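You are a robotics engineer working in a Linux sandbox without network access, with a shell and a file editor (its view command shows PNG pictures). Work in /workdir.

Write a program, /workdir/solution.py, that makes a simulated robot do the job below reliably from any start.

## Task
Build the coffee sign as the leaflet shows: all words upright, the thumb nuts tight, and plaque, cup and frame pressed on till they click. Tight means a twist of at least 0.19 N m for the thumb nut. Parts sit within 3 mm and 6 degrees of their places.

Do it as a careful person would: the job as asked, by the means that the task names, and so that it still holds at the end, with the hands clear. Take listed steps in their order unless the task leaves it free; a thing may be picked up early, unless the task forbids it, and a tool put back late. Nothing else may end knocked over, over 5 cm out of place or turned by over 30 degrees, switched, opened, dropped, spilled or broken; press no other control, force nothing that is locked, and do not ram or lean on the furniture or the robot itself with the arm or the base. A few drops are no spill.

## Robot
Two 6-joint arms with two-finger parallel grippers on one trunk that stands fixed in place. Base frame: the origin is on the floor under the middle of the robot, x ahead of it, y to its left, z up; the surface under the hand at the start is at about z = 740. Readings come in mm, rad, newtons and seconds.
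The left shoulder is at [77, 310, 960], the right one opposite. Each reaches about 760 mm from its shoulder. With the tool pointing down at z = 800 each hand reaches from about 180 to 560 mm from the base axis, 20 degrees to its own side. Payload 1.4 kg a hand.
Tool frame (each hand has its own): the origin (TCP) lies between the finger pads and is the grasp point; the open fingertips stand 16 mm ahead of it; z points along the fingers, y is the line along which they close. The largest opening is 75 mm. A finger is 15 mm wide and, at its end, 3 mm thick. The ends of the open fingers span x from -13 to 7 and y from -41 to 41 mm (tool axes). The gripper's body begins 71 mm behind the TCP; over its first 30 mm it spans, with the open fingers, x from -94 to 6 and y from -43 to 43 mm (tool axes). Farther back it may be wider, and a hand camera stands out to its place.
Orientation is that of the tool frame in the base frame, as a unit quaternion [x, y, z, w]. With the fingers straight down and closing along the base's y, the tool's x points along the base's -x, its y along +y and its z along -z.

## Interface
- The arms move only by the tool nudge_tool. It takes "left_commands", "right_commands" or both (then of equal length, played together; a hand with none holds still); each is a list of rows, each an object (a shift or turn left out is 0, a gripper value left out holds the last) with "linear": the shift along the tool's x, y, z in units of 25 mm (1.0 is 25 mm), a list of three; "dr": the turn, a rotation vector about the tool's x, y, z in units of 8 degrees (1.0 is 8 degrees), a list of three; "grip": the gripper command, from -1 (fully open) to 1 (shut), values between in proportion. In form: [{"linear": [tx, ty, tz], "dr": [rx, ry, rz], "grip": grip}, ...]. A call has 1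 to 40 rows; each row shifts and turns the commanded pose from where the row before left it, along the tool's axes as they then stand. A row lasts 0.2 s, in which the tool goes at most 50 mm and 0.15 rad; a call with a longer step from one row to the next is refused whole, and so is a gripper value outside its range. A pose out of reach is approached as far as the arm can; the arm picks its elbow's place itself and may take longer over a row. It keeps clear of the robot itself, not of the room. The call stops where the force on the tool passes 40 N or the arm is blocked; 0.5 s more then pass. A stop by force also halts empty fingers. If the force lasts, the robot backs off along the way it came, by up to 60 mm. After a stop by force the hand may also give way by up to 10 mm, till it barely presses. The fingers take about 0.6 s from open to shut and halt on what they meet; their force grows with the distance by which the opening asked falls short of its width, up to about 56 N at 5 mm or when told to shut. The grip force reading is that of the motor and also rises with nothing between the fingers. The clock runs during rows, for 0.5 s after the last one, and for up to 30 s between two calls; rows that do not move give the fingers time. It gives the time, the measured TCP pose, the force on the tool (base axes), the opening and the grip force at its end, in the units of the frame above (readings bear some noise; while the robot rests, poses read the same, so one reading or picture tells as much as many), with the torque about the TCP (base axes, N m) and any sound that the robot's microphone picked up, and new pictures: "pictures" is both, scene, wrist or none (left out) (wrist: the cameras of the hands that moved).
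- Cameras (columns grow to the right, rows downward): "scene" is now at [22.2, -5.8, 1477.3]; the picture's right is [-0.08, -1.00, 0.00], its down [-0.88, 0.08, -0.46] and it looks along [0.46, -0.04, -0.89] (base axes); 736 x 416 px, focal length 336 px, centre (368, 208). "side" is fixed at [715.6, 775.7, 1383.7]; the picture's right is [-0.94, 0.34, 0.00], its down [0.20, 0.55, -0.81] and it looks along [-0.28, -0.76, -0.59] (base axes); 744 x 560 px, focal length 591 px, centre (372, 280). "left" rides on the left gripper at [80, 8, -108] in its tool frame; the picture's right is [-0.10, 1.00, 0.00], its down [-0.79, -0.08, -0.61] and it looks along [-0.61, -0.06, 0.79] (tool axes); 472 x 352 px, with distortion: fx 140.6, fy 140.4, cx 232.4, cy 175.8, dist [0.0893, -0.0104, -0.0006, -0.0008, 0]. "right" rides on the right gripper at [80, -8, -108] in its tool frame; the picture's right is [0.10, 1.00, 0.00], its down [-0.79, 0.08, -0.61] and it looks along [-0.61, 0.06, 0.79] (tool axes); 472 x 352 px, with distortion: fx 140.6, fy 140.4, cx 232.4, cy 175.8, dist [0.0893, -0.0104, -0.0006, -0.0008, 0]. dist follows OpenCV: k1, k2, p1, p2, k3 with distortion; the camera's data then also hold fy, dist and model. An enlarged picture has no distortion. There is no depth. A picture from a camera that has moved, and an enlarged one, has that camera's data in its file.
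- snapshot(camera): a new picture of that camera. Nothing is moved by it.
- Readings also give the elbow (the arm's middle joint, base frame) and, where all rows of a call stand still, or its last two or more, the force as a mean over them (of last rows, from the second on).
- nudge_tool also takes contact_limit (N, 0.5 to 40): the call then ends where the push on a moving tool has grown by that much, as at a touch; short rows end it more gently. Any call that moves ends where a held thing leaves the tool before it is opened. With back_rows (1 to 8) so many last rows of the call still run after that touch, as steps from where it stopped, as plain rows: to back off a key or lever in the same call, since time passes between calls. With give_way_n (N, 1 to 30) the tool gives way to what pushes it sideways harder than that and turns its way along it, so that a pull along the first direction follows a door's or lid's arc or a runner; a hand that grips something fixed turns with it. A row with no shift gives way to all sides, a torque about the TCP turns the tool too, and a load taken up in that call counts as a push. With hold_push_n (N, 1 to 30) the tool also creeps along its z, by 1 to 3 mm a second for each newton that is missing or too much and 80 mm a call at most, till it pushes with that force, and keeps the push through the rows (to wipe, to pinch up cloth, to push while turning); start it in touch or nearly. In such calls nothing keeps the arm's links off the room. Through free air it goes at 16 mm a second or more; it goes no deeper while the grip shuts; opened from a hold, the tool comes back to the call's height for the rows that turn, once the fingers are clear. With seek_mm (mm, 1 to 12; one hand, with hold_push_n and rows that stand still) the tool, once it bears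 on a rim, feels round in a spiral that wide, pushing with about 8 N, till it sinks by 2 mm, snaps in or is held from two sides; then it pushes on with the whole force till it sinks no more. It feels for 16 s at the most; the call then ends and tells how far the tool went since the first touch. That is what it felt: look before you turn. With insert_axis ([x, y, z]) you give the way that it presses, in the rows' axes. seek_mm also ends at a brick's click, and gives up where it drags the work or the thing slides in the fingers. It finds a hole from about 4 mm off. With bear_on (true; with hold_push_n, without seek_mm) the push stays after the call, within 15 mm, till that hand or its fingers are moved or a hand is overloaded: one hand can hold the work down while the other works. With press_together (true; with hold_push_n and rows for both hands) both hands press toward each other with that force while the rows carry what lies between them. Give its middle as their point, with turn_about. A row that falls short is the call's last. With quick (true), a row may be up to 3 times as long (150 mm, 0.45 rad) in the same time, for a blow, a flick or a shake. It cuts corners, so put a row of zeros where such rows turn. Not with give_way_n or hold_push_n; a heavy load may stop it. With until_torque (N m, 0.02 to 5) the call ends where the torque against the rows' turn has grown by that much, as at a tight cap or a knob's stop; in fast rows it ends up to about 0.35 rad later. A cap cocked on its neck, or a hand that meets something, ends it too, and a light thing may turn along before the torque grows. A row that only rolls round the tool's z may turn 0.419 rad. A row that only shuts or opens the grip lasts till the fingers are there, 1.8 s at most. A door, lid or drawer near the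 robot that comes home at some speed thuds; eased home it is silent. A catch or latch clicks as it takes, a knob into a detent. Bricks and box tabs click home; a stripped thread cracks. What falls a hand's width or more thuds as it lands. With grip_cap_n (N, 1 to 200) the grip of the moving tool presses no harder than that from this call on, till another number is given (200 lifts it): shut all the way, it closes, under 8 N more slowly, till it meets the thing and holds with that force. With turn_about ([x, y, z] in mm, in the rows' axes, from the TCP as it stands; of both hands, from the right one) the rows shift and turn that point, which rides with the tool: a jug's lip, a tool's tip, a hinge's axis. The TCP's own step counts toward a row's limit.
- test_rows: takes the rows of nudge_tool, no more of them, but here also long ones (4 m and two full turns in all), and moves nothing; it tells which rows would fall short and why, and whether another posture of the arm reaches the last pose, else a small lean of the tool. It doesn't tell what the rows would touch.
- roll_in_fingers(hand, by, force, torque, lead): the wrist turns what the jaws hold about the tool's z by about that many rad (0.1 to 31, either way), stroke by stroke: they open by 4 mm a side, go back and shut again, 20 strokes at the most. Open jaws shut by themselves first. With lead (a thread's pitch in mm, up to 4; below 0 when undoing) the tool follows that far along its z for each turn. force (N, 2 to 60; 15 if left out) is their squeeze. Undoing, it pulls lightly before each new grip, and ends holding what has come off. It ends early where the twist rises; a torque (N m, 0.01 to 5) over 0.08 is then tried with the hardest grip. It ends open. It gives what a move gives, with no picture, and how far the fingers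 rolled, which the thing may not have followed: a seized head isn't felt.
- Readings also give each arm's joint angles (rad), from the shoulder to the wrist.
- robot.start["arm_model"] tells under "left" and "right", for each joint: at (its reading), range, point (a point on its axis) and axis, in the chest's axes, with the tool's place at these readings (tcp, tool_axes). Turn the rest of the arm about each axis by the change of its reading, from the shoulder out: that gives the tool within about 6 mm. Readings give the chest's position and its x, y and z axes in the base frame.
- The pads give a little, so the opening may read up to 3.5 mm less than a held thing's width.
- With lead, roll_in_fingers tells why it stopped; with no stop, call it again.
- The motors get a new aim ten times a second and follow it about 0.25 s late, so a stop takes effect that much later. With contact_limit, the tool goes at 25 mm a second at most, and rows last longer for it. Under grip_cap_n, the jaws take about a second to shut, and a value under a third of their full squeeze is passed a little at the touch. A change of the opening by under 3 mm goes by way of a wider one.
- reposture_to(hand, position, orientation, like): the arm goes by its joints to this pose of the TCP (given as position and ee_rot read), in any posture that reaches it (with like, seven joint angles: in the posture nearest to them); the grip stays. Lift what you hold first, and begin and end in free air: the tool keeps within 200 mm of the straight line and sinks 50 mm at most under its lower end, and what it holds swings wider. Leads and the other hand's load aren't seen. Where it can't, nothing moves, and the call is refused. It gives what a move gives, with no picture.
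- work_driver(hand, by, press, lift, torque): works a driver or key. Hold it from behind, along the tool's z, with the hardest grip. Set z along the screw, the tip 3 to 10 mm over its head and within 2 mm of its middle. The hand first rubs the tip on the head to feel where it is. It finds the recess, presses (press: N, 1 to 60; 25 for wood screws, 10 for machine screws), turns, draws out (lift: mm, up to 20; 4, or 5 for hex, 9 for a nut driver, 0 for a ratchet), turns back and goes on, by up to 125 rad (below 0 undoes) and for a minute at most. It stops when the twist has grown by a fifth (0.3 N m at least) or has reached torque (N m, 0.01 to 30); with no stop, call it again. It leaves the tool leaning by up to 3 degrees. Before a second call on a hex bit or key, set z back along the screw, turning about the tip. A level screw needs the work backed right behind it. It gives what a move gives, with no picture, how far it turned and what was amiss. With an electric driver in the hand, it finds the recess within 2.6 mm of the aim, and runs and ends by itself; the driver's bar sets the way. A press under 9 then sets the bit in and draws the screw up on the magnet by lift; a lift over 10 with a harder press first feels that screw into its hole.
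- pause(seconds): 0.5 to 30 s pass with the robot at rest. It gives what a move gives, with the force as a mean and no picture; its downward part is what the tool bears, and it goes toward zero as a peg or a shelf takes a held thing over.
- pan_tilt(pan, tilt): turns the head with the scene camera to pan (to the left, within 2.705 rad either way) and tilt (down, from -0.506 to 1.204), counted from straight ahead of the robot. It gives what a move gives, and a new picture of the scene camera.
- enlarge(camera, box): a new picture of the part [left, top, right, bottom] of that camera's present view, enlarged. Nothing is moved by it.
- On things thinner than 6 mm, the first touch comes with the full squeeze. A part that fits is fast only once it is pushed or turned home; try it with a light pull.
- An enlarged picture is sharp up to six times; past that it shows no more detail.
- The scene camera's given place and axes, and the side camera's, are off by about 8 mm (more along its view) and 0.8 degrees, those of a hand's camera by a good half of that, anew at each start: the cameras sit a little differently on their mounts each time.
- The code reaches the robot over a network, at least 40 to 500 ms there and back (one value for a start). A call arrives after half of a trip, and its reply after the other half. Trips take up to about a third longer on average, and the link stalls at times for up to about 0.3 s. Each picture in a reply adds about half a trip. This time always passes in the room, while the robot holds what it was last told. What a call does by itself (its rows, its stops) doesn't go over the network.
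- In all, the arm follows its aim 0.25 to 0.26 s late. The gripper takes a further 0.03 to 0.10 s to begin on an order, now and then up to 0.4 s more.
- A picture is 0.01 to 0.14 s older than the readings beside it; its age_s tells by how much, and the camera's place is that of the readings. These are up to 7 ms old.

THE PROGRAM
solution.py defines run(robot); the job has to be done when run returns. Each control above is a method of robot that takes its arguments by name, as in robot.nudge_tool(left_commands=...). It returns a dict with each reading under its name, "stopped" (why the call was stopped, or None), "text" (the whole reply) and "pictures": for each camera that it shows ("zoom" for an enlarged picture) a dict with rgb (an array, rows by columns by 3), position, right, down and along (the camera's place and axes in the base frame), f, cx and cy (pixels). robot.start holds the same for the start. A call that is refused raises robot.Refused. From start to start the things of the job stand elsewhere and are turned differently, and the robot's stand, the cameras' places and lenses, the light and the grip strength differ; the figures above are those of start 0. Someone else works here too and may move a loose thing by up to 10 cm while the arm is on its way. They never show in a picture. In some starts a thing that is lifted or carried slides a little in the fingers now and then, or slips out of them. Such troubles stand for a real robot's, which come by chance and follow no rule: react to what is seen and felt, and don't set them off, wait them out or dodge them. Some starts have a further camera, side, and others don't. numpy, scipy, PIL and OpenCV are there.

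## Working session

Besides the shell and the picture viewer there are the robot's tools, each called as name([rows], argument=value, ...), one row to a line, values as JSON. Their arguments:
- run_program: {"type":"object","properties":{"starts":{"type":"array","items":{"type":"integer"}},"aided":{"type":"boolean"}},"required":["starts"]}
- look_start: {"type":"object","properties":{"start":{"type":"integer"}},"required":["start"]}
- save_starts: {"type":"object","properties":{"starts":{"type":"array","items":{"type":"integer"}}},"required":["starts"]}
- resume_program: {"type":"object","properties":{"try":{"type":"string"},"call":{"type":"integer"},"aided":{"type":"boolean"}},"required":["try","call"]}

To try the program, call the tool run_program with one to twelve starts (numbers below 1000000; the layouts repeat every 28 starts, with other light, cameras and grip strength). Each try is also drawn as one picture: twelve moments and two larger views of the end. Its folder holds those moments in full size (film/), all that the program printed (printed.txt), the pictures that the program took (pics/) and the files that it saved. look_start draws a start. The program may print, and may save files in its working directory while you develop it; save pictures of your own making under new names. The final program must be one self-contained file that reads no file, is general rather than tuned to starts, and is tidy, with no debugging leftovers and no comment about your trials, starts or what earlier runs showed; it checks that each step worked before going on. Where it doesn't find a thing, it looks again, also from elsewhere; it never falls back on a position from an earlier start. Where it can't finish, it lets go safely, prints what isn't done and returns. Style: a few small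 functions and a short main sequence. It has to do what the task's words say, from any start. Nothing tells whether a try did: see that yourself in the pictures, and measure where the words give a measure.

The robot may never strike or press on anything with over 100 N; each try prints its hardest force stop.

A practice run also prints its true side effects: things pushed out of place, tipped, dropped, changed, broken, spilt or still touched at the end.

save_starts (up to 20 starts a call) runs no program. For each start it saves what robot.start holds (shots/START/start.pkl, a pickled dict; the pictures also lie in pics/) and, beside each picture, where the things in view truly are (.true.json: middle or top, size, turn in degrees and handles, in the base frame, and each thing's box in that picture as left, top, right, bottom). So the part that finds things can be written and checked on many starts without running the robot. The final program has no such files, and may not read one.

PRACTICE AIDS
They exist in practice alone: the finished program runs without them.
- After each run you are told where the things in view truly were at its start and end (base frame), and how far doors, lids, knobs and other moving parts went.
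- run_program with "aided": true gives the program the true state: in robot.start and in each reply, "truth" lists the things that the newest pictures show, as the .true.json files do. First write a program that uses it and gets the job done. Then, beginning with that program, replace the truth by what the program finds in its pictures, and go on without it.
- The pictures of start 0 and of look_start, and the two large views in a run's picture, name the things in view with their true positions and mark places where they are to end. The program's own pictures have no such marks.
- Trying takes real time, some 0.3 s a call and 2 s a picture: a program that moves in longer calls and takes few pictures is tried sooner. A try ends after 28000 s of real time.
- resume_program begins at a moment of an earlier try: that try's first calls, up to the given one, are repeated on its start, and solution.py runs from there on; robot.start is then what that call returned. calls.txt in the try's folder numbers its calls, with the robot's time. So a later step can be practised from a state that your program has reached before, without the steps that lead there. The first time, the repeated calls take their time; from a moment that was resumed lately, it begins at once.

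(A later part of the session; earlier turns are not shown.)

```bash
cd /workdir && cat src/f_kin.py src/g_arm.py src/h_map.py src/i_find.py
```

```text
# ---------------------------------------------------------------- kinematics

SPARE_OPENING = 9.0
FINGERS_DOWN = np.diag([-1.0, 1, -1, 1])
JOINT_AXES = np.eye(3)[[2, 1, 1, 1, 0, 2]]
LINKS = np.array([(20, 0, 0), (0, 0, 264), (245, 0, 60), (0, 0, -74), (0, 0, 0), (-44, 0, -166.3)])
JOINT_RANGES = np.array([(-2.0, 2.0), (-1.53, 2.05), (-1.05, 1.48), (-3.1, -0.035), (-1.53, 1.53), (-2.05, 2.05)])


def shoulder(side):
    return np.array([60, 300.0 * side, 960])


def link_poses(side, joints):
    """The frames of the six joints and of the tool. side is 1 for the left arm, -1 for the right."""
    frames, T = [], pose(shoulder(side))
    for axis, link, angle in zip(JOINT_AXES, LINKS, joints):
        frames.append(T @ pose(turn=axis * angle))
        T = frames[-1] @ pose(link)
    return frames + [T @ FINGERS_DOWN]


def joints_for(side, tools):
    """The joint angles for one tool pose or an array of them; out of reach, the elbow is straight."""
    wrist = tools[..., :3, :] @ (-44, 0, -166.3, 1) - shoulder(side)
    swing = np.arctan2(wrist[..., 1], wrist[..., 0])
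    x, y, z = np.moveaxis(tools[..., :3, :3] * (-1, 1, -1), (-2, -1), (0, 1))
    x, y = np.cos(swing) * x + np.sin(swing) * y, np.cos(swing) * y - np.sin(swing) * x
    pitch = np.arctan2(x[2], z[2])
    out, up = length(wrist[..., :2]) - 20 + 74 * np.sin(pitch), wrist[..., 2] + 74 * np.cos(pitch)
    upper, fore = length(LINKS[1:3])
    bend = np.arccos(np.clip((out ** 2 + up ** 2 - upper ** 2 - fore ** 2) / (2 * upper * fore), -1, 1))
    lift = np.arctan2(out, up) - np.arctan2(fore * np.sin(bend), upper + fore * np.cos(bend))
    elbow = bend - np.arctan2(LINKS[2, 0], LINKS[2, 2])
    return np.stack([swing, lift, elbow, pitch - lift - elbow, -np.arcsin(np.clip(y[2], -1, 1)),
                     np.arctan2(y[0], y[1])], -1)


def leeway(joints):
    """How far the joint nearest to its end is from there; below zero the pose is out of reach."""
    return np.minimum(joints - JOINT_RANGES[:, 0], JOINT_RANGES[:, 1] - joints).min(-1)


def finger_shapes(sign):
    """A finger's tip and the rest of it, with the pad at y = 0."""
    def solid(*levels):
        return np.vstack([prism(rectangle(back, 6.5, 0, sign * thick), z) for z, back, thick in levels]), FINGER
    return (Shape([solid((16, -4, 2.2), (-2, -21, 5.5))], spacing=1.0),
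            Shape([solid((-2, -22, 6.5), (-42, -66, 31)), solid((-40, -93, 32), (-71, -93, 32))], spacing=9.0))


FINGERS = {sign: finger_shapes(sign) for sign in (-1, 1)}
PALM = Shape([(prism(rectangle(-94, 6, -46, 46), -56, -100), DARK), (prism(circle(-44, 0, 32, 8), -100, -170), DARK)],
             spacing=9.0)
STALK = Shape([(apply(pose((80, 0, -108), (0, -0.66, 0)), prism(rectangle(-14, 14, -22, 22), -28, 2)), DARK),
               (prism(rectangle(-20, 80, -12, 12), -112, -128), DARK)], spacing=9.0)
LIMBS = {2: Shape([(prism(rectangle(-25, 275, -30, 30), 30, 88), DARK)], spacing=99.0),
         4: Shape([(prism(circle(0, 0, 40, 8), -50, 70), DARK)], spacing=99.0)}


def hand_points(opening):
    """Points all over the hand, in the tool's axes."""
    fingers = [shape.points[::every] + (0, sign * opening / 2, 0)
               for sign, shapes in FINGERS.items() for shape, every in zip(shapes, (4, 1))]
    return np.vstack([*fingers, PALM.points[::3], STALK.points[::2]])


class Grips:
    """The ways to set the fingers on a thing: tool poses in the thing's axes, and what each costs.

    places tell where the fingertips may go, the best first. The hand may lean by some angles about an axis,
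    as a rule the line along which the fingers close, so that their pads stay upright.
    """

    def __init__(self, width, places, yaws=range(0, 360, 30), axis=(0, 1, 0),
                 leans=(28, 22, 12, 0, -10, -20, -29, -37, -44)):
        poses, costs = [], []
        for (x, y, z), yaw, lean in itertools.product(places, yaws, leans):
            tool = pose(turn=np.multiply(axis, lean * DEG)) @ FINGERS_DOWN @ pose((-1, 0, -11))
            lowest = min(apply(tool, tip.corners)[:, 2].min() for tip, _ in FINGERS.values())
            poses.append(flat(x, y, yaw * DEG, z - lowest) @ tool)
            costs.append((lean / 25) ** 2 + (length(np.subtract((x, y), places[0][:2])) / 30) ** 2)
        self.poses, self.costs = np.array(poses), np.array(costs)
        self.width, self.opening = width, width + SPARE_OPENING if width else 0


def along(*offsets, height=2.0):
    return [(0, 0, height)] + [(sign * offset, 0, height) for offset in offsets for sign in (-1, 1)]


GRIPS = {TAG: Grips(56, [(0, y, 2) for y in (0, 20, -20, -40)], (-90, 90)),
         NUT: Grips(NUT_WIDTH, along(height=4.5)),
         NUT_ON_RIM: Grips(NUT_WIDTH, [(0, -2, 8)], (-90, 90), leans=(32, 20, 0, -20, -37, -50)),
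         NUT_UPSIDE_DOWN: Grips(NUT_WIDTH, along(), leans=(28, 12, 0, -20, -37, -48)),
         PLAQUE: Grips(24, along(25, 50), (0, 180)),
         CUP: Grips(26, [(0, -2, 2)], (0, 180)),
         LONG_RAIL: Grips(15, along(30, 60, 90), (0, 180)),
         SHORT_RAIL: Grips(15, along(30, 60), (0, 180))}
HANDLES = [Grips(6, [(*STUDS[1], BOARD_TOP + 3)]), Grips(6, [(*SNAP_PEGS[9], BOARD_TOP + 1)])]
OVER_PEGS = {shape: [Grips(0, [(x, 0, THICK + 2)]) for x in pegs] for shape, pegs
             in ((CUP, [0]), (PLAQUE, [-45, 45]), (LONG_RAIL, [-100, 100]), (SHORT_RAIL, [-55, 55]))}


# ---------------------------------------------------------------- cameras and arms

DETOUR = np.array([0.009, 0, 0, 0, 0.02, 0.02])     # takes up the slack of the joints that a descent leaves still


class Camera(Body):
    def __init__(self, robot, name, picture, local, parent=None):
        super().__init__(local, parent=parent, name=name)
        self.robot, self.f = robot, picture["f"]
        self.centre, self.size = np.array([picture["cx"], picture["cy"]]), np.array(picture["rgb"].shape[1::-1])

    def enlarge(self, rays):
        """An enlarged view that holds these directions, each given as (right, down) per unit of depth."""
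        pixels = np.clip(self.f * np.array(rays) + self.centre, 0, self.size)
        size = self.size * max(*np.ptp(pixels, axis=0) / self.size, 1 / 6)
        low = np.clip((pixels.min(0) + pixels.max(0) - size) / 2, 0, self.size - size)
        box = [round(edge) for edge in (*low, *(low + size))]
        return View(self.robot.enlarge(camera=self.name, box=box)["pictures"]["zoom"], self)

    def view_of(self, points, margin):
        """An enlarged view that holds these points, with a margin in mm."""
        p = apply(inv(self.pose), points)
        return self.enlarge(np.vstack([(p[:, :2] + m) / np.maximum(p[:, 2:], 20) for m in (-margin, margin)]))


class Arm:
    """One arm: its readings, what pictures have told about their errors, and its moves.

    tool.pose is where the tool truly is, read is where the robot thinks it is, aim is where it was told to go.
    """

    def __init__(self, robot, hand):
        self.robot, self.hand, self.side = robot, hand, 1 if hand == "left" else -1
        self.errors = np.zeros(18)      # of the joints' zeros, the shoulder's pose and the tool's pose
        self.doubt = linalg.block_diag(np.eye(6) * (2 * DEG) ** 2, spread(9, 0.9), spread(1.5, 0.6))
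        self.play = np.eye(4)
        self.tool = Body(np.eye(4))
        self.jaws = {sign: Body(np.eye(4), parent=self.tool) for sign in FINGERS}
        self.tips, self.hull = ([Body(np.eye(4), FINGERS[sign][k], jaw) for sign, jaw in self.jaws.items()]
                                for k in (0, 1))
        self.hull += [Body(np.eye(4), PALM, self.tool), *self.tips]
        self.heard = ""
        self.take(robot.start)
        self.aim, self.parked = self.read, False
        self.held, self.grip, self.grasp = None, None, None     # a part, the number of its grip, its pose in the hand
        picture = robot.start["pictures"][hand]
        self.camera = Camera(robot, hand, picture, inv(self.read) @ camera_pose(picture), self.tool)

    def take(self, reply):
        position, turn, self.opening, self.force, self.torque = (
            np.array(reply[f"{self.hand}_{key}"]) for key in ("position", "ee_rot", "opening", "ft_force", "ft_torque"))
        self.reply, self.read = reply, pose(position, Rotation.from_quat(turn).as_rotvec())
        self.tool.local = self.links()[-1] @ self.play
        self.heard += "".join(line for line in reply["text"].splitlines() if "heard" in line)
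        [note("   ", line) for line in reply["text"].splitlines() if "heard" in line]  #DEV
        for sign, jaw in self.jaws.items():
            jaw.local = pose((0, sign * self.opening / 2, 0))

    def footing(self):
        place = pose(shoulder(self.side))
        return place @ untwist(self.errors[6:12]) @ inv(place)

    def links(self):
        """Where the joints and the tool truly are, as far as the errors are known."""
        frames = link_poses(self.side, joints_for(self.side, self.read) + self.errors[:6])
        return self.footing() @ np.array([*frames[:-1], frames[-1] @ untwist(self.errors[12:])])

    def limbs(self):
        """What else of the arm hides things from the head's camera."""
        return [Body(self.tool.pose, STALK)] + [Body(self.links()[k], shape) for k, shape in LIMBS.items()]

    def joints_at(self, targets):
        """What the joints read when the tool truly is at a pose, or at each of an array of poses."""
        tools = inv(self.footing()) @ targets @ inv(untwist(self.errors[12:]) @ self.play)
        return joints_for(self.side, tools) - self.errors[:6]

    def aim_for(self, target):
        return link_poses(self.side, self.joints_at(target))[-1]

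    def forecast(self):
        """How the tool's pose depends on the errors, and its covariance."""
        *joints, tool = self.links()
        slopes = np.column_stack([*(adjoint(inv(tool) @ joint)[:, 3:] @ axis for joint, axis in zip(joints, JOINT_AXES)),
                                  adjoint(inv(tool) @ pose(shoulder(self.side))), np.eye(6)])
        return slopes, slopes @ self.doubt @ slopes.T + spread(0.9, 0.2)

    def learn(self, covariance):
        """Improves the errors from the tool's pose as a picture has just set it."""
        seen, (slopes, expected) = self.tool.local, self.forecast()
        gain = self.doubt @ slopes.T @ inv(expected)
        self.errors = self.errors + gain @ twist(inv(self.links()[-1]) @ seen)
        self.doubt = self.doubt - gain @ (expected - covariance) @ gain.T
        self.play = inv(self.links()[-1]) @ seen

    def send(self, rows, **options):
        """Plays rows; tells whether they ran to their end."""
        for first in range(0, len(rows), 40):
            self.take(self.robot.nudge_tool(**{self.hand + "_commands": rows[first:first + 40]}, **options))
            if self.reply["stopped"]:
                note("STOP", self.reply["stopped"])  #DEV
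                self.aim = self.read
                if self.held and self.opening < GRIPS[self.held.shape].width - 5:
                    raise Failure(f"the {self.held.name} slipped out of the fingers")
                return False
        return True

    def follow(self, aims, **options):
        aims = [aim for a, b in itertools.pairwise([self.aim, *aims]) for aim in between(a, b, 45, 0.145)]
        steps = [twist(inv(a) @ b) for a, b in itertools.pairwise([self.aim, *aims])]
        self.aim, self.parked = aims[-1], False
        return self.send([{"linear": (s[:3] / 25).tolist(), "dr": (s[3:] / (8 * DEG)).tolist()} for s in steps],
                         **options)

    def glide(self, target, pace=10.0):
        """Moves the tool along a straight line, by pace mm a row."""
        return self.follow(between(self.aim, self.aim_for(target), pace, 0.1))

    def route(self, corners):
        """Aims, one for each row, that lead straight through these sets of joint angles."""
        aims, pace = [], 20 if self.held else 36
        for a, b in itertools.pairwise(corners):
            rough = [link_poses(self.side, joints)[-1] for joints in np.linspace(a, b, 6)]
            steps = np.array([twist(inv(p) @ q) for p, q in itertools.pairwise(rough)])
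            count = int(5 * max(length(steps[:, :3]).max() / pace, length(steps[:, 3:]).max() / 0.13)) + 1
            aims += [link_poses(self.side, joints)[-1] for joints in np.linspace(a, b, count + 1)[1:]]
        return aims

    def trim(self, share):
        """Makes later moves allow for a share of what the tool now misses its aim by."""
        self.aim = self.aim @ untwist(share * twist(inv(self.aim) @ self.read))

    def settle(self, target, tolerance=0.4):
        """Brings the tool to a target in free air, always from above and from one side, for the joints' friction."""
        if leeway(self.joints_at(target)) < -0.01:
            raise Failure(f"the work has got out of the {self.hand} hand's reach")
        aim = self.aim_for(target)
        aside = [link_poses(self.side, joints_for(self.side, raised(aim, 8)) + share * DETOUR)[-1]
                 for share in (1, 1, 0.6, 0.3)]
        for _ in range(7):
            self.follow([raised(self.aim, max(aim[2, 3] + 8 - self.aim[2, 3], 0)), *aside,
                         *(raised(aim, height) for height in np.linspace(8, 0, 6))])
            off = (self.tool.pose - target)[:3, 3] * (1, 1, 0.4)
            if length(off) < tolerance and length(twist(inv(self.tool.pose) @ target)[3:]) < tolerance * DEG:
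                break
            self.trim(0.7 if length(off) < 1.5 else 1)

    def open_to(self, width):
        self.send([{"grip": float(np.clip(1 - width / 37.5, -1, 1))}])


# ---------------------------------------------------------------- the table from above

CELL, MAP_CORNER, MAP_SIZE = 2.0, np.array([0.0, -800.0]), (480, 800)
HOVER = TABLE + 70      # the tool's height at which the fingers and their load clear all of the kit


def hovering(tools):
    """A tool pose, or each of an array, lifted clear of the kit."""
    lifted = tools.copy()
    lifted[..., 2, 3] = np.maximum(tools[..., 2, 3], HOVER)
    return lifted


def cells(points):
    """The index, into a map of the table, of the cells under some points."""
    index = np.clip(((points[..., :2] - MAP_CORNER) / CELL).round().astype(int), 0, np.subtract(MAP_SIZE, 1))
    return index[..., 0], index[..., 1]


def stamp(grid, points, value):
    """Sets the cells within the convex hull of some points."""
    rows, columns = cells(points)
    cv2.fillConvexPoly(grid, cv2.convexHull(np.int32([columns, rows]).T.copy()), float(value))


def grown(grid, margin):
    size = 2 * round(margin / CELL) + 1
    return cv2.dilate(grid, cv2.getStructuringElement(cv2.MORPH_ELLIPSE, (size, size)))


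def headroom(heights, poses, points):
    """For each of an array of poses, how far points that ride on it stay above a map of heights."""
    places = points @ np.swapaxes(poses[..., :3, :3], -1, -2) + poses[..., None, :3, 3]
    return (places[..., 2] - heights[cells(places)]).min(-1)


# ---------------------------------------------------------------- finding things

# What a guess at a shape may turn out to be: the shape, a further turn in degrees, and an allowance for faint edges.
READINGS = {BOARD: [(BOARD, 0, 0), (BOARD, 180, 0)],
            TAG: [(TAG, 0, 0), (TAG, 180, 0)],
            CUP: [(CUP, yaw, 0) for yaw in range(0, 360, 90)],
            NUT: [(NUT, 0, 0), (NUT_UPSIDE_DOWN, 0, 0.08), *((NUT_ON_RIM, yaw, -0.04) for yaw in range(0, 360, 20))]}


def colours_at(views, points):
    """The colours that the views show at a two-dimensional array of points, and where any view shows them."""
    image, shown = np.zeros(points.shape, np.float32), np.zeros(points.shape[:2], bool)
    for view in views:
        pixels = view.project(points)
        inside = view.contains(pixels, 1)
        image[inside], shown[inside] = sample(view.image, pixels)[inside], True
    return image, shown


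class Overview:
    """Pictures from above, joined into maps of edges and of what stands out from the table."""

    def __init__(self, views, height=THICK):
        ground = np.moveaxis(np.indices(MAP_SIZE), 0, -1) * CELL + MAP_CORNER
        image, shown = colours_at(views, np.dstack([ground, np.full(MAP_SIZE, TABLE + height)]))
        self.views, image, shown = views, cv2.GaussianBlur(image, (0, 0), 0.7), ndimage.minimum_filter(shown, 7)
        dx, dy = np.gradient(np.log(image + 12), axis=(0, 1))
        slopes = np.float32([length(dx * np.cos(a) + dy * np.sin(a)) * shown for a in np.arange(12) * np.pi / 12])
        self.contrast = slopes.max(0)
        self.edges = np.tanh(np.maximum(np.roll(slopes, 6, axis=0) - slopes, 0) / 0.08)
        warm, light = warmth(image), lightness(image)
        self.warm = np.clip((warm - ndimage.grey_opening(warm, 37) - 0.04) / 0.1, 0, 1)
        self.light = np.clip((light - ndimage.uniform_filter(light, 31)) / 0.15, 0, 1)

    def guesses(self, shape, area):
        """Poses within an area at which the outline of a shape's top lies on edges, the likeliest first."""
        rim = np.flatnonzero((shape.upper[:, 2] > 0.99) & (abs(shape.lower[:, 2]) < 0.1) & (shape.solid >= 0))
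        sparse = np.cumsum(1 / (shape.lower[rim] @ shape.lower[rim].T > 0.8).sum(1) ** 0.6)
        rim = rim[np.searchsorted(sparse, np.linspace(0, sparse[-1], 36))]
        fill = {BOARD: 1 - self.light, PLAQUE: self.light, NUT: np.maximum(self.warm, self.light)}.get(shape, self.warm)
        (rows, columns), pad = ndimage.find_objects(np.uint8(area))[0], 90
        maps = np.pad([*self.edges, fill], ((0, 0), (pad, pad), (pad, pad)))

        def mean_under(points, layers):
            shifts = (points[:, :2] / CELL).round().astype(int) + pad
            return sum(maps[k, i:, j:][rows, columns] for k, (i, j) in zip(layers, shifts)) / len(shifts)

        scores, yaws = np.zeros((2, *MAP_SIZE), np.float32)
        for yaw in np.arange(0, np.pi * (2 if shape in (TAG, CUP) else 1), 3.2 / length(shape.outline).max()):
            points, steps = (apply(flat(0, 0, yaw, 0), vectors[rim]) for vectors in (shape.points, shape.steps))
            ways = (np.arctan2(steps[:, 1], steps[:, 0]) * 12 / np.pi).round().astype(int) % 12
            inside = (0.82 if shape is BOARD else 0.7) * points[::4]
            score = mean_under(points, ways) * (0.3 + mean_under(inside, [-1] * len(inside)))
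            yaws[rows, columns][score > scores[rows, columns]] = yaw
            scores[rows, columns] = np.maximum(scores[rows, columns], score)
        peaks = np.argwhere((scores == ndimage.maximum_filter(scores, 9)) & (scores > 0.3) & area)
        for peak in peaks[np.argsort(-scores[tuple(peaks.T)])]:
            yield flat(*(peak * CELL + MAP_CORNER), yaws[tuple(peak)])

    def verify(self, shape, guess, known, riders=()):
        """Fits a shape, with the things that ride on it, near a guess. Returns how well it fits, and its body."""
        body = Body(guess, shape)
        bodies = [body, *(Body(rider.local, rider.shape, body) for rider in riders)]
        doubt = spread((6, 6, 10), (1, 1, 8)) if shape is BOARD else sliding(6, 8)
        quality = Fit(self.views, bodies, {body: doubt}, known, reach=10).quality(body)
        place, ray = body.local[:3, 3], (body.local - self.views[0].camera.pose)[:3, 3]
        body.local = flat(*(place + ray * (TABLE - place[2]) / ray[2])[:2], yaw_of(body.local))
        return quality, body

    def identify(self, shape, guess, known, riders):
        """The best of the readings of a guess: its quality and its body."""
        trials = [(*self.verify(form, guess @ flat(0, 0, yaw * DEG, 0), known, riders), allowance)
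                  for form, yaw, allowance in READINGS.get(shape, [(shape, 0, 0)])]
        return max(((quality + allowance, body) for quality, body, allowance in trials), key=lambda pair: pair[0])

    def find(self, things, area, known, riders=()):
        """Bodies for things of one shape: where they were last seen, or else within an area, clear of known things."""
        shape, count, found, chosen = things[0].shape, len(things), [], []
        last = [flat(*thing.local[:2, 3], yaw_of(thing.local)) for thing in things if thing.local[2, 3] > TABLE / 2]
        for guess in itertools.chain(last, self.guesses(shape, area & ~footprints(known, 8))):
            if not footprints([body for quality, body in found if quality > CERTAIN], 4)[cells(guess[:, 3])]:
                found.append(self.identify(shape, guess, known, riders))
            if sum(quality > CERTAIN for quality, _ in found) == count or len(found) > 4 * count + 8:
                break
        for quality, body in sorted(found, key=lambda pair: -pair[0]):
            if quality > SEEN and not footprints(known + chosen)[cells(apply(body.pose, 0.6 * body.shape.points))].any():
                chosen.append(body)
                body.q = quality  #DEV
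        note("  find", count, [(SHAPE_NAMES()[b.shape], round(b.q, 2), *tw(b.pose)[[0, 1, 5]].round()) for b in chosen[:count + 1]])  #DEV
        return chosen[:count]

    def clutter(self, things):
        """Heights for what else stands on the table, taken to be the taller the wider it is."""
        busy = np.uint8((self.contrast > 0.1) & ~footprints(things, 18))
        solid = (1 - grown(1 - grown(busy, 36), 36)) * ~footprints(things, 14)
        depth = CELL * cv2.distanceTransform(solid, cv2.DIST_L2, 3)
        depth *= grown(np.uint8(depth > 30), 50)
        return TABLE + np.clip(np.minimum(3 * (depth - 3), 16 + 1.5 * depth), 0, 200)


def footprints(things, margin=0):
    grid = np.zeros(MAP_SIZE, np.uint8)
    for thing in things:
        stamp(grid, apply(thing.pose, thing.shape.corners), 1)
    return grown(grid, margin) > 0


def reassign(things, costs):
    """Deals the poses of like things out anew; costs has a row for each thing and a column for each pose."""
    poses = [things[k].local for k in optimize.linear_sum_assignment(np.reshape(costs, [len(things)] * 2))[1]]
    for thing, local in zip(things, poses):
        thing.local = local


def read_tags(views, tags, bodies):
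    """Which of the tags each body is: FF has letters lighter than its ground, and EE is the reddest."""
    face, looks = np.dstack([*np.mgrid[-25:25, -45:25], np.full((50, 70), TAG_THICK)]), []
    for body in bodies:
        colours = colours_at(views, apply(body.pose, face))[0]
        light, (red, green, _) = lightness(colours), np.median(colours, (0, 1)) + 1
        looks.append({"CO tag": 0, "FF tag": 5 * (light.mean() - np.median(light)), "EE tag": red / green - 1.33})
    note("  tags", [[round(float(v), 2) for v in look.values()] for look in looks])  #DEV
    return [tags[k] for k in optimize.linear_sum_assignment([[-look[tag.name] for tag in tags] for look in looks])[1]]


def read_plaque(views, plaque):
    """Turns the plaque's pose round if its words run the other way."""
    ways = [plaque.local, plaque.local @ flat(0, 0, np.pi, 0)]
    spots = prism(PLAQUE_INK, THICK)[:, None] + prism(circle(0, 0, 1, 8), 0)
    note("  ink", [lightness(colours_at(views, apply(way, spots))[0]).mean() for way in ways])  #DEV
    plaque.local = min(ways, key=lambda way: lightness(colours_at(views, apply(way, spots))[0]).mean())
```

```bash
cd /workdir && cat src/k_bench.py src/l_survey.py src/m_plan.py tools/dev.py
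```

```text
# ---------------------------------------------------------------- keeping track of things

WIDE = [(-1.25, -1.2), (1.25, 0.66)]       # the part of a hand camera's view that shows the table
CERTAIN, SURE, SEEN = 0.8, 0.68, 0.45     # shares of a thing's edges that a picture has to confirm


class Part(Body):
    """A part of the sign: loose without a parent, else in a hand or on the board."""

    def __init__(self, name, shape, seats):
        super().__init__(np.eye(4), shape, name=name)
        self.upright, self.seats, self.clicked, self.done = shape, seats, False, False


class Bench:
    """The arms, the kit and what is known of the table. things lists those of the kit whose places are known."""

    def __init__(self, robot):
        self.robot, self.arms = robot, [Arm(robot, "left"), Arm(robot, "right")]
        self.board, self.parts, self.things = Body(np.eye(4), BOARD, name="board"), [Part(*p) for p in PARTS], []
        self.head = Camera(robot, "scene", robot.start["pictures"]["scene"], np.eye(4), Body(np.eye(4)))
        self.fixtures = np.full(MAP_SIZE, TABLE, np.float32)    # heights of what is not part of the kit
        self.tabletop = np.zeros(MAP_SIZE, bool)

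    def loose(self, shape=None):
        return [part for part in self.parts
                if part in self.things and part.parent is None and shape in (None, part.shape)]

    def heights(self, without=None):
        grid = np.full(MAP_SIZE, TABLE, np.float32)
        solids = [apply(thing.pose, corners) for thing in self.things for corners in thing.shape.solids
                  if thing is not without]
        for corners in sorted(solids, key=lambda c: c[:, 2].max()):
            stamp(grid, corners, corners[:, 2].max())
        return np.maximum(grid, self.fixtures)

    def travel(self, arm, target):
        """Takes a hand to a pose, drawn in and lifted as far as it takes to clear everything on the way."""
        arm.play, arm.aim = np.eye(4), arm.read
        heights, points = grown(self.heights(without=arm.held), 16), hand_points(arm.opening)
        if arm.held:
            points = np.r_[points, apply(arm.held.local, arm.held.shape.points[::4])]
        if apply(target, points)[:, 2].min() < TABLE + 15:
            raise Failure(f"the {arm.hand} hand or its load would meet the table")
        start, end = joints_for(arm.side, arm.aim), arm.joints_at(target)
        routes = []
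        for draw in (0.02, 0.05, 0.1, 0.17, 0.25, 0.35, 0.5, 0.75):
            over = np.clip([start, end] + draw * np.array([0, -1, 0.4, 0.6, 0, 0]), *(JOINT_RANGES + (0.02, -0.02)).T)
            room = headroom(heights, np.array(arm.route(np.linspace(*over, 12))), points).min()
            routes.append((room, over))
            if room > 25:
                break
        if not arm.follow(arm.route([start, *max(routes, key=lambda route: route[0])[1], end])):
            raise Failure(f"the {arm.hand} arm was stopped on its way")

    def park(self, arm):
        if not arm.parked:
            self.travel(arm, flat(135, 505 * arm.side, 70 * DEG * arm.side, 990) @ FINGERS_DOWN)
            arm.parked = True

    def visit(self, arm, target):
        """Takes a hand to a pose with the other one out of the way."""
        self.park(self.arms[arm is self.arms[0]])
        self.travel(arm, target)

    def look(self, arm, doubts=(), close_up=None, from_above=None):
        """Fits the hand and all things to a picture from the hand.

        doubts holds the covariances of things that may be off; of the points close_up the hand takes a further
        picture, and the head of the points from_above.
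        """
        views, screens, doubt = [arm.camera.enlarge(WIDE)], arm.hull, arm.forecast()[1]
        free = {thing: sliding(0.5, 0.5) for thing in self.things if thing.parent is None}
        if close_up is not None:
            views.append(arm.camera.view_of(close_up, 12))
        if from_above is not None:
            views.append(self.head.view_of(from_above, 25))
            views[-1].screens, free[self.head] = arm.limbs(), spread(0.3, 0.05)
        before = arm.tool.pose  #DEV
        if np.trace(doubt[:3, :3]) > 12:
            for share in (1, 0.3):
                search(views[0], self.things, arm.tool, share * doubt, screens)
        fit = self.best_fit(views, free | {arm.tool: doubt}, dict(doubts), screens)
        if all(fit.support(thing) > SEEN for thing in doubts):
            arm.learn(fit.covariance(arm.tool))
        note(" look", arm.hand, shot(fit, views, "look"), tw(inv(before) @ arm.tool.pose), " ".join(f"{t.name}:{fit.support(t):.2f}" for t in self.things if fit.extent(t) > 80 and (fit.support(t) < 0.6 or t in dict(doubts))))  #DEV
        for thing in doubts:
            if fit.support(thing) < SEEN:
                raise Failure(f"the {thing.name} is not where it should be")
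        return fit

    def best_fit(self, views, free, doubts, screens):
        """Fits from the expected poses, then more and more widely while things are left in doubt."""
        priors, trials = {body: body.local for body in free | doubts}, []
        for width, reach, roam, enough in ((1, 7, 0, 0.93), (6, 18, 0, SURE), (4, 7, 12, 0)):
            restore_poses(priors)
            for thing, doubt in doubts.items() if roam else ():
                search(views[0], self.things, thing, roam * doubt, screens)
            fit = Fit(views, self.things, free | {thing: width * doubts[thing] for thing in doubts}, screens, reach)
            qualities = [fit.quality(thing) for thing in doubts]
            trials.append((sum(qualities) - 0.025 * len(trials), fit, {body: body.local for body in priors}))
            if all(quality > enough for quality in qualities):
                break
        _, fit, poses = max(trials, key=lambda trial: trial[0])
        if fit is not trials[0][1] or len(trials) > 2: note("  poor", [round(t[0], 2) for t in trials])  #DEV
        restore_poses(poses)
        return fit

    def calibrate(self, arm):
        """Finds where the camera sits on the hand, from the fingertips, and then how the arm's readings err."""
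        x, y = self.board.pose[:2, 3]
        stands = [flat(0.3 * x + ahead, 0.3 * y + aside * arm.side, yaw * DEG * arm.side, TABLE + height) @ FINGERS_DOWN
                  for ahead, aside, yaw, height in [(220, 260, 0, 110), (320, 200, -95, 100), (200, 30, -10, 120)]]
        views = []
        for stand in stands:
            self.visit(arm, stand)
            views.append(arm.camera.view_of(np.vstack([apply(t.pose, t.shape.corners) for t in arm.tips]), 14))
        given, trials = arm.camera.local, []
        for view in views:
            arm.camera.local = given
            search(view, arm.tips, arm.camera, spread(4, 0.01))
            fit = Fit(views, arm.tips, {arm.camera: spread(4, 0.01)}, arm.hull, reach=4)
            trials.append((sum(map(fit.support, arm.tips)), arm.camera.local))
            note("mount", shot(fit, views, "m"), trials[-1][0], (arm.camera.local - given)[:3, 3])  #DEV
        arm.camera.local = max(trials, key=lambda trial: trial[0])[1]
        for stand in reversed(stands):
            self.visit(arm, stand)
            self.look(arm)


# ---------------------------------------------------------------- surveying

def viewpoints(bench):
    """Sets of pictures of the table: from the head, from the head turned aside, and from each hand."""
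    for pan in (0, 0.3, -0.3):
        bench.head.parent.local = camera_pose(bench.robot.pan_tilt(pan=pan, tilt=1.03)["pictures"]["scene"])
        yield [bench.head.enlarge([(u, v), (u + 0.6, v + 0.34)]) for u in (-0.8, -0.27, 0.26) for v in (-0.3, 0)]
    for arm in bench.arms if bench.board in bench.things else ():
        bench.visit(arm, flat(260, 260 * arm.side, 0, TABLE + 220) @ FINGERS_DOWN)
        bench.look(arm)
        yield [arm.camera.enlarge([(u, v), (u + 1.1, v + 0.8)]) for u in (-1.05, -0.05) for v in (-0.85, -0.15)]


def recognise(bench, views):
    """Adds to the known things those that are missing and show in these pictures."""
    overview, board = Overview(views), bench.board
    area = np.zeros(MAP_SIZE, np.uint8)
    stamp(area, rectangle(160, 840, -660, 660), 1)
    area = (area > 0) & (bench.fixtures < TABLE + 20)
    for shape in (BOARD, TAG, LONG_RAIL, PLAQUE, SHORT_RAIL, CUP, NUT):
        missing = [thing for thing in (board, *bench.parts)
                   if thing.shape is shape and thing.parent is None and thing not in bench.things]
        riders = [part for part in bench.parts if part.parent in missing]
        found = overview.find(missing, area, bench.things, riders) if missing else []
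        if found and shape is TAG:
            missing = read_tags(views, missing, found)
        for thing, body in zip(missing, found):
            thing.local, thing.shape = body.pose, body.shape
            bench.things += [thing, *riders]
        if board not in bench.things:
            return
        if shape in (BOARD, NUT) and views[0].camera is bench.head:
            doubts = {thing: sliding(3, 2) if bench.tabletop.any() else sliding(40, 4)
                      for thing in (board, *bench.loose())}
            fit = Fit(views, bench.things, {bench.head: spread(8, 0.8), **doubts}, reach=14 if shape is BOARD else 5)
            note("  head", tw(bench.head.local), shot(fit, views, "") if shape is NUT else "", " ".join(f"{t.name}:{fit.support(t):.2f}" for t in bench.things if t.parent or t is board))  #DEV
            overview = Overview(views)
        if found and shape is PLAQUE:
            read_plaque(views, *missing)


def survey(bench):
    """Draws the arms aside and finds the board and all loose parts anew."""
    for arm in bench.arms:
        bench.park(arm)
    held = [arm.held for arm in bench.arms if arm.held]
    for part in bench.loose():
        part.shape = part.upright
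    bench.things = []
    for views in viewpoints(bench):
        recognise(bench, views)
        if bench.things and not bench.tabletop.any():
            hull = np.zeros(MAP_SIZE, np.uint8)
            stamp(hull, np.vstack([apply(thing.pose, thing.shape.corners) for thing in bench.things]), 1)
            bench.tabletop, bench.fixtures = grown(hull, 10) > 0, Overview(views, 0).clutter(bench.things)
        if len(bench.things + held) > len(bench.parts):
            break
    bench.things += held


# ---------------------------------------------------------------- choosing hands, grips and places

BLOCKED = 1000.0
WORK_DISTANCE = 445.0


def reach_costs(bench, grips, places):
    """What it costs to hold a thing at each of some places, by each arm (rows) and each grip (columns)."""
    tools = places[..., None, :, :] @ grips.poses
    room = np.stack([leeway(arm.joints_at(np.array([tools, hovering(tools)]))).min(0) for arm in bench.arms], -2)
    return np.where(room > 0.04, grips.costs + (np.maximum(0.4 - room, 0) / 0.18) ** 2, BLOCKED)


def grip_costs(bench, thing, places, grips=None):
    """As reach_costs, with more where the hand comes near other things."""
    grips, heights = grips or GRIPS[thing.shape], bench.heights(without=None if thing is bench.board else thing)
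    tools, points = places[..., None, :, :] @ grips.poses, hand_points(grips.opening)
    crowding = sum(cost * (headroom(grown(grid, margin), tools, points) < 0.3) for grid, margin, cost
                   in ((heights, 0, BLOCKED), (heights, 2, 4), (heights, 6, 1), (bench.fixtures, 30, 3)))
    return reach_costs(bench, grips, places) + crowding[..., None, :]


def seat_costs(bench, part):
    """The same at each of a part's seats, where a good posture counts more."""
    return 3 * grip_costs(bench, part, bench.board.pose @ part.seats)


def cheapest(bench, thing, costs):
    """The arm and the number of the grip with the least cost."""
    arm, grip = np.unravel_index(costs.argmin(), costs.shape)
    if costs[arm, grip] >= BLOCKED:
        raise Failure(f"no hand can get at the {thing.name}")
    return bench.arms[arm], grip


def gaps_at(bench, thing, places, keep_clear=0):
    """How much free table a thing would have around it at each of some places."""
    taken = np.uint8((bench.heights(without=thing) > TABLE + 1) | ~bench.tabletop) | keep_clear
    room = CELL * cv2.distanceTransform(1 - taken, cv2.DIST_L2, 3)
    return headroom(TABLE - room, places, np.vstack([thing.shape.points[::every] * (share, share, 0)
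                                                     for share, every in ((1, 5), (0.6, 9), (0.2, 19))]))


def stopover(bench, thing, here, there, keep_clear=0, tipped=np.eye(4)):
    """Where best to lay a thing down, flat or tipped, given what each grip costs here and at its goal.

    Returns the cost of the whole way, the costs of the first leg, and the place.
    """
    points = MAP_CORNER + CELL * 8 * np.argwhere(bench.tabletop[::8, ::8])
    turns = np.array([flat(0, 0, yaw) for yaw in np.arange(0, 1 if thing.shape is NUT else 360, 22.5) * DEG])
    spots = (np.array([flat(x, y, z=0) for x, y in points])[:, None] @ (turns @ tipped)).reshape(-1, 4, 4)
    gaps = gaps_at(bench, thing, spots, keep_clear)
    free = np.random.default_rng(0).permutation(np.flatnonzero(gaps > 7))[:2500]
    if not len(free):
        raise Failure(f"there is no room to lay the {thing.name} down")
    spots, tightness = spots[free], (np.maximum(25 - gaps[free], 0) / 12) ** 2

    def whole_way(costs):
        onward = np.minimum((costs + there).min((1, 2)), 80 + np.minimum(costs.min(2), 40).sum(1))
        return (here + costs).min((1, 2)) + onward + tightness

    near = np.argsort(whole_way(reach_costs(bench, GRIPS[thing.shape], spots)))[:100]
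    spots, tightness = spots[near], tightness[near]
    costs = grip_costs(bench, thing, spots)
    best = whole_way(costs).argmin()
    return whole_way(costs)[best], here + costs[best], spots[best]


def best_rake(bench, part):
    """How shut fingers, set behind a part, best slide it to where it can be grasped.

    Returns the arm, the tool's pose on the part, and the pose that the part would end at if there were no gap.
    """
    options = []
    for way in circle(0, 0, 1, 4):
        behind = way * ((part.shape.outline @ way).min() - 20)
        rakes = Grips(0, [(*behind, 3)], axis=(1, 0, 0), leans=range(-48, 49, 8))
        places = np.array([part.pose @ pose((*(15 * step * way), 0)) for step in range(8)])
        gaps = gaps_at(bench, part, places)
        goals = 2 * grip_costs(bench, part, places).min((1, 2)) + 3 * (gaps < 10) + np.cumsum(1 + 10 * (gaps < 2))
        hands = np.maximum.accumulate(grip_costs(bench, part, places, rakes))
        options += [(hands[step + 1] + goals[step], rakes, places[step + 1]) for step in range(2, 7)]
    costs, rakes, end = min(options, key=lambda option: option[0].min())
    arm, number = cheapest(bench, part, costs)
    return arm, rakes.poses[number], end


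def best_stroke(bench, nut):
    """The arm that turns a nut best even if the board creeps away, its grip at a stroke's start, and the angle."""
    costs = grip_costs(bench, nut, np.array([nut.pose, pose((12, 0, 0)) @ nut.pose])).max(0)
    step = costs.shape[1] // 12
    worst = np.maximum.accumulate([np.roll(costs, k * step, axis=1) for k in range(8)])[1:]
    angles = np.arange(1, 8) * 30 * DEG
    totals = worst + 30 / angles[:, None, None]
    longest = totals.min((1, 2)).argmin()
    arm, grip = cheapest(bench, nut, totals[longest])
    return arm, GRIPS[NUT].poses[grip], angles[longest]


# ---- dev helpers
import pickle,time,os
np.set_printoptions(precision=2,suppress=True,linewidth=200,legacy='1.25')
_LOG=[None,0,time.time()]
def note(*a):
    if _LOG[0] is None: _LOG[0]=open('log.txt','a')
    print(*[round(float(x),2) if isinstance(x,(float,np.floating)) else x for x in a],file=_LOG[0],flush=True)
def tw(T):
    t=twist(T); t[3:]/=DEG; return t
def draw(fit,view,scale=2):
    im=cv2.resize(np.clip(255*(view.image/255)**.8,0,255).astype(np.uint8),None,fx=scale,fy=scale,interpolation=cv2.INTER_CUBIC)
    for t in fit.traces:
        if t.view is view:
            g,b=t.match(1.0)
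            for p,bb in zip(view.project(t.points()),b):
                cv2.circle(im,tuple(np.clip(((p+.5)*scale-.5)*16,-1e6,1e6).astype(int)),14,(0,255,0) if bb>.5 else (255,0,255),-1,cv2.LINE_AA,4)
    return im
def shot(fit,views,tag):
    os.makedirs('dbg',exist_ok=True); _LOG[1]+=1
    for k,v in enumerate(views): cv2.imwrite(f'dbg/{_LOG[1]:03d}{"abcdefghijklmnop"[k]}.jpg',draw(fit,v)[...,::-1])
    if tag=='look':
        bodies=list({id(t.body):t.body for t in fit.traces}.values()); names={id(v):k for k,v in globals().items() if isinstance(v,Shape)}
        pickle.dump(dict(views=[(np.float16(v.image),v.f,v.centre,v.camera.name,v.camera.pose,v.camera.local) for v in views],things=[(b.name,names[id(b.shape)],b.pose,b.parent.name if b.parent else None) for b in bodies]),open(f'dbg/{_LOG[1]:03d}.pkl','wb'))
    return f'#{_LOG[1]}'
def extra(reply):
    return ' | '.join(l for l in reply['text'].split('\n') if not l.startswith(('time_s','left_','right_','chest','head pan','left joints','right joints','truth')))
# ---- end dev


def SHAPE_NAMES(): return {v:k for k,v in globals().items() if isinstance(v,Shape)}
class Proxy:
    real=None; n=0
    def __getattr__(s,k):
        if k.startswith('__'): raise AttributeError(k)
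        f=getattr(Proxy.real,k)
        if k in('start','Refused'): return f
        def g(**kw):
            r=f(**kw); Proxy.n+=1; r.pop('truth',0); return r
        return g
class Pk(pickle.Pickler):
    def persistent_id(s,o):
        if isinstance(o,(Shape,type)):
            for k,v in NAMED().items():
                if v is o: return k
class Up(pickle.Unpickler):
    def persistent_load(s,k): return NAMED()[k]
def NAMED(): return {**{k:v for k,v in globals().items() if isinstance(v,Shape) or (isinstance(v,type) and v.__module__==Shape.__module__)},**{f'F{s}{k}':FINGERS[s][k] for s in FINGERS for k in (0,1)}}
def checkpoint(bench,tag=''):
    for a in bench.arms: a.reply={k:v for k,v in a.reply.items() if k!='pictures'}
    with open(f'state{Proxy.n}.pkl','wb') as f: Pk(f).dump(bench)
    note('== checkpoint',Proxy.n,tag,round(time.time()-_LOG[2]),'s')
def restore(robot,run,n):
    Proxy.real=robot; Proxy.n=n
    return Up(open(f'/workdir/runs/{run}/state{n}.pkl','rb')).load()
def watched(robot):
    Proxy.real=robot; return Proxy()
def mark(bench):
    if Proxy.real: checkpoint(bench)
def true_things():
    Proxy.n+=1; t=Proxy.real.snapshot(camera='scene').get('truth',[])
    return t['things'] if isinstance(t,dict) and 'things' in t else t
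```

```bash
cd /workdir && for s in 2 7 18 23; do echo == $s; cat runs/030_start$s/printed.txt | cut -c1-220; done
```

```text
== 2
up>rim [('_ON_RIM', 382, -102)] truth [(90, 380.0, -109.0)]
rim>over [('_UPSIDE_DOWN', 384, -253)] truth []
back [('_ON_RIM', 371, -23)] truth [(90, 365.0, -31.0)]
back [('_ON_RIM', 384, -241)] truth [(90, 379.0, -248.0)]
back [] truth []
up>rim [] truth []
up>rim [('_ON_RIM', 560, -356)] truth [(90, 557.0, -362.0)]
rim>over [('_ON_RIM', 368, -18)] truth [(90, 361.0, -26.0)]
rim>over [('_UPSIDE_DOWN', 391, -246)] truth [(180, 386.0, -254.0)]
back [('_ON_RIM', 359, -86)] truth [(90, 353.0, -95.0)]
back [('_ON_RIM', 385, -271)] truth [(90, 381.0, -280.0)]
back [] truth []
== 7
up>rim [('_ON_RIM', 354, 170)] truth [(90, 356.0, 179.0)]
rim>over [('_UPSIDE_DOWN', 282, 115)] truth [(180, 283.0, 123.0)]
back [('_ON_RIM', 457, 157)] truth [(90, 456.0, 163.0)]
back [('_UPSIDE_DOWN', 442, 293)] truth [(180, 442.0, 302.0)]
back [('_UPSIDE_DOWN', 368, 256)] truth [(180, 369.0, 265.0)]
back [('_ON_RIM', 437, 214)] truth [(90, 438.0, 223.0)]
back [('_ON_RIM', 401, 273)] truth [(90, 401.0, 281.0)]
rim>over [('_UPSIDE_DOWN', 448, 269)] truth [(180, 447.0, 278.0)]
fail the FF nut slipped out of the fingers
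back [] truth []
== 18
up>rim [] truth []
up>rim [('_ON_RIM', 495, 201)] truth [(90, 500.0, 190.0)]
rim>over [('_ON_RIM', 480, 144)] truth [(90, 484.0, 134.0)]
rim>over [('_UPSIDE_DOWN', 392, -87)] truth []
back [('_ON_RIM', 547, -459)] truth [(90, 547.0, -465.0)]
back [('_UPSIDE_DOWN', 374, -66)] truth [(180, 376.0, -76.0)]
back [('_UPSIDE_DOWN', 352, -110)] truth []
back [('_ON_RIM', 414, -19)] truth [(90, 413.0, -30.0)]
back [('_UPSIDE_DOWN', 460, 264)] truth [(180, 463.0, 253.0)]
back [('_ON_RIM', 489, 209)] truth [(90, 492.0, 198.0)]
back [('_ON_RIM', 448, 178)] truth [(90, 451.0, 167.0)]
back [] truth []
== 23
up>rim [] truth []
up>rim [('_ON_RIM', 395, -424)] truth [(90, 386.0, -413.0)]
rim>over [('_ON_RIM', 319, -190)] truth [(90, 308.0, -179.0)]
rim>over [('_UPSIDE_DOWN', 380, 118)] truth [(180, 365.0, 129.0)]
back [('_ON_RIM', 594, 137)] truth [(90, 577.0, 152.0)]
back [('_UPSIDE_DOWN', 356, 75)] truth []
back [('_ON_RIM', 404, -423)] truth [(90, 394.0, -411.0)]
back [] truth []
up>rim [('_ON_RIM', 397, -424)] truth [(90, 387.0, -412.0)]
rim>over [('_ON_RIM', 320, -159)] truth [(90, 308.0, -148.0)]
rim>over [('_UPSIDE_DOWN', 428, 197)] truth [(180, 412.0, 208.0)]
back [('_UPSIDE_DOWN', 416, 175)] truth [(180, 400.0, 186.0)]
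back [('_ON_RIM', 368, 134)] truth [(90, 352.0, 145.0)]
back [] truth []
```

```bash
cd /workdir && grep -v "find\|head\|ink\|tags\|mount\|poor" runs/030_start2/log.txt | cut -c1-170 | sed -n 8,130p
```

```text
roll NUT 0.0 9.84
reach CO nut left [354.43 382.1  140.32] [-0.   -6.05] 28.0
 look left #14 [-2.08 -0.61 -0.12 -0.42 -0.19 -0.03] CO nut:0.92
 gripped 24.7 [2.2 1.8 1.4]
put CO nut [ 384. -112.    0.]
 look left #15 [ 2.51 -0.79 -2.21 -0.1   0.27 -0.25] CO nut:0.88
  in hand [-1.43 -0.15  0.26  0.02 -1.26  0.01]
  pushed 9.0 -0.1 [-2.3  1.7  2.9] [ 1.04 -1.01 -8.08]
== checkpoint 62  175 s
roll NUT_ON_RIM 0.0 4.0
reach EE nut right [ 382.3  -101.67  174.67] [-0.    5.78] -50.0
 look right #17 [ 2.61 -2.02  1.17 -0.   -0.37  0.28] CO tag:0.54 EE nut:0.83
 gripped 24.8 [-3.2  0.6  2.2]
put EE nut [ 384. -240.    0.]
 look right #18 [-0.54  2.55 -0.44  0.05 -0.15 -0.25] EE nut:0.85
  in hand [-0.82  0.1  -0.04  0.   -0.11  0.  ]
  pushed 9.0 0.8 [-1.8 -0.8  5.8] [-0.09  0.34 -6.19]
== checkpoint 89  231 s
roll NUT_UPSIDE_DOWN 0.0 4.25
reach FF nut right [ 384.03 -253.37   -3.38] [-0.   -6.05] 28.0
 look right #20 [-0.24  0.63  0.01 -0.04 -0.05 -0.04] FF nut:0.86
 gripped 24.6 [ 1.3 -2.1  0.3]
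put FF nut [ 368.    -16.   -125.35]
 look right #21 [ 1.25 -0.96 -1.18  0.34 -0.24  0.28] FF nut:0.91
  in hand [ 0.66 -0.06 -0.17 -0.01  0.29 -0.01]
  pushed 9.0 0.7 [-1.2 -0.6  4.9] [-1.01  0.48 -7.07]
== checkpoint 117  310 s
roll NUT_ON_RIM 0.0 1000.0
reach EE nut right [ 371.15  -22.84 -155.96] [ 0. -3.] 0.0
 look right #23 [-0.47 -0.11  0.47  0.07 -0.26  0.19] EE nut:0.72
 gripped 24.8 [-2.  -1.8  0.4]
put EE nut [ 384. -240.  180.]
 look right #24 [-0.43  0.29 -0.08 -0.   -0.51  0.17] EE nut:0.76
  in hand [-0.03  0.08 -0.25  0.    1.16 -0.01]
  pushed 9.0 1.4 [-1.9  0.   3.7] [-0.25 -0.72 -8.08]
 look right #25 [-0.67 -0.41  0.64 -0.14 -0.13 -0.16] EE nut:0.76
== checkpoint 137  342 s
roll NUT_ON_RIM 0.0 1.64
reach EE nut right [ 383.76 -240.72  178.89] [ 0.   -8.68] 32.0
 look right #26 [-1.02 -0.27  0.07  0.01 -0.27  0.03] cup:0.55 EE nut:0.73
 gripped 24.8 [0.9 2.4 1. ]
put EE nut [ 448.  -304.    18.9]
 look right #27 [ 0.86 -0.38 -0.47  0.12  0.32 -0.15] EE nut:0.79
  in hand [ 0.09  0.1   0.03 -0.01  0.56  0.01]
  pushed 9.0 1.9 [1.6 0.6 3.4] [ 1.1  -1.89 -6.88]
== checkpoint 164  404 s
roll NUT 0.0 1000.0
reach EE nut left [430.29 237.35  23.21] [1. 0.] 0.0
 look left #29 [-0.3  -0.09 -0.81  0.01  0.27  0.2 ] CO tag:0.60 EE tag:0.59 EE nut:0.80
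 gripped 24.7 [3.6 0.7 4.1]
put EE nut [464. 368.   0.]
 look left #30 [-1.28  1.92  1.01  0.19 -0.2  -0.07] EE nut:0.77
  in hand [-0.18 -0.13 -0.28 -0.02  0.23  0.  ]
  pushed 9.0 -0.1 [-0.4  0.9  3.4] [ 0.57 -0.66 -7.97]
 look left #31 [ 0.3  -1.4   0.81 -0.08  0.12  0.16] EE tag:0.54 EE nut:0.81
== checkpoint 184  438 s
roll NUT 0.0 4.25
reach FF nut right [ 443.68 -292.18   -4.1 ] [-0.   -6.05] 28.0
 look right #32 [ 0.42 -0.55  0.36 -0.05 -0.51  0.04] FF nut:0.91
 gripped 24.7 [0.1 0.  1. ]
put FF nut [ 560. -368.    0.]
 look right #33 [ 2.38 -1.23  1.43  0.16  0.41 -0.22] FF nut:0.93
  in hand [-1.79  0.42 -0.09 -0.02 -1.63  0.  ]
  pushed 9.0 1.9 [2.3 0.6 2.1] [-0.4  -0.42 -6.  ]
== checkpoint 210  516 s
roll NUT_ON_RIM 0.0 1000.0
reach EE nut right [ 560.2  -356.03  178.01] [ 0. -3.] 0.0
 look right #35 [ 0.18  1.77  1.02 -0.28 -0.15  0.03] EE nut:0.75
 gripped 24.9 [0.3 0.2 0.9]
put EE nut [368. -16. 180.]
 look right #36 [ 0.13 -0.34  0.31  0.08  0.08  0.1 ] CO tag:0.57 EE nut:0.75
  in hand [ 0.96  0.03 -0.   -0.    1.82 -0.19]
  pushed 9.0 1.0 [-0.3  0.6  3.4] [ 0.1  -0.54 -8.14]
 look right #37 [-0.6   0.84  0.79 -0.16  0.05 -0.06] EE nut:0.70
== checkpoint 231  549 s
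roll NUT_ON_RIM 0.0 4.0
reach EE nut right [367.56 -17.82 179.23] [-0.    5.78] -50.0
 look right #38 [-0.09  0.09 -0.39  0.04  0.17  0.18] EE nut:0.82
 gripped 24.8 [-1.4 -0.9  1.2]
put EE nut [ 384.   -256.    125.35]
 look right #39 [-0.89 -0.27 -0.09  0.06  0.05  0.15] EE nut:0.88
  in hand [-0.04 -0.03  0.13 -0.03  0.16 -0.03]
  pushed 9.0 1.0 [-1.9  1.2  5.2] [ 0.21 -2.4  -5.3 ]
== checkpoint 258  597 s
roll NUT_UPSIDE_DOWN 0.0 7.11
reach EE nut right [ 390.53 -245.73   -1.8 ] [-0.   -7.51] -48.0
 look right #41 [-0.45 -0.81  0.47  0.47  0.3   0.01] plaque:0.57 EE nut:0.84
 gripped 23.3 [ 0.2 -1.   3.9]
put EE nut [ 352.    -80.   -125.35]
 look right #42 [-0.3   0.18 -0.05 -0.26 -0.13  0.03] EE nut:0.76
  in hand [ 0.19  0.1  -0.41  0.01  0.18 -0.02]
  pushed 9.0 1.8 [-1.5  0.   0.6] [ 0.11 -0.87 -7.43]
== checkpoint 283  662 s
roll NUT_ON_RIM 0.1 1000.1
reach EE nut right [ 358.58  -85.51 -157.56] [ 0. -1.] 0.0
 look right #44 [ 0.84 -0.24 -0.3  -0.11 -0.01  0.01] upper rail:0.57 EE nut:0.76
 gripped 24.5 [-2.3 -1.9  2.2]
put EE nut [ 384. -272.    0.]
 look right #45 [-1.77  0.75 -0.93  0.02 -0.04  0.12] EE nut:0.80
  in hand [-0.28  0.07  0.    0.   -0.3   0.02]
  pushed 9.0 1.4 [-3.   0.6  8.9] [ 0.64  0.57 -7.02]
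 look right #46 [ 0.66  0.11  0.51 -0.08  0.15  0.18] EE nut:0.78
== checkpoint 307  691 s
roll NUT_ON_RIM 0.0 1.64
reach EE nut right [ 384.51 -270.95   -0.59] [ 0.   -8.68] 32.0
 look right #47 [ 1.4   0.21  0.78 -0.03 -0.41 -0.11] EE nut:0.77
 gripped 24.9 [ 2.1 -0.7 -1.1]
put EE nut [384.    64.   139.89]
 look right #48 [ 0.19 -0.   -0.01  0.2   0.3   0.35] EE nut:0.85
  in hand [ 0.14 -0.01  0.01  0.02  0.54 -0.03]
  pushed 9.0 1.3 [-2.3 -1.5  5. ] [ 0.53  0.36 -7.65]
== checkpoint 332  739 s
```

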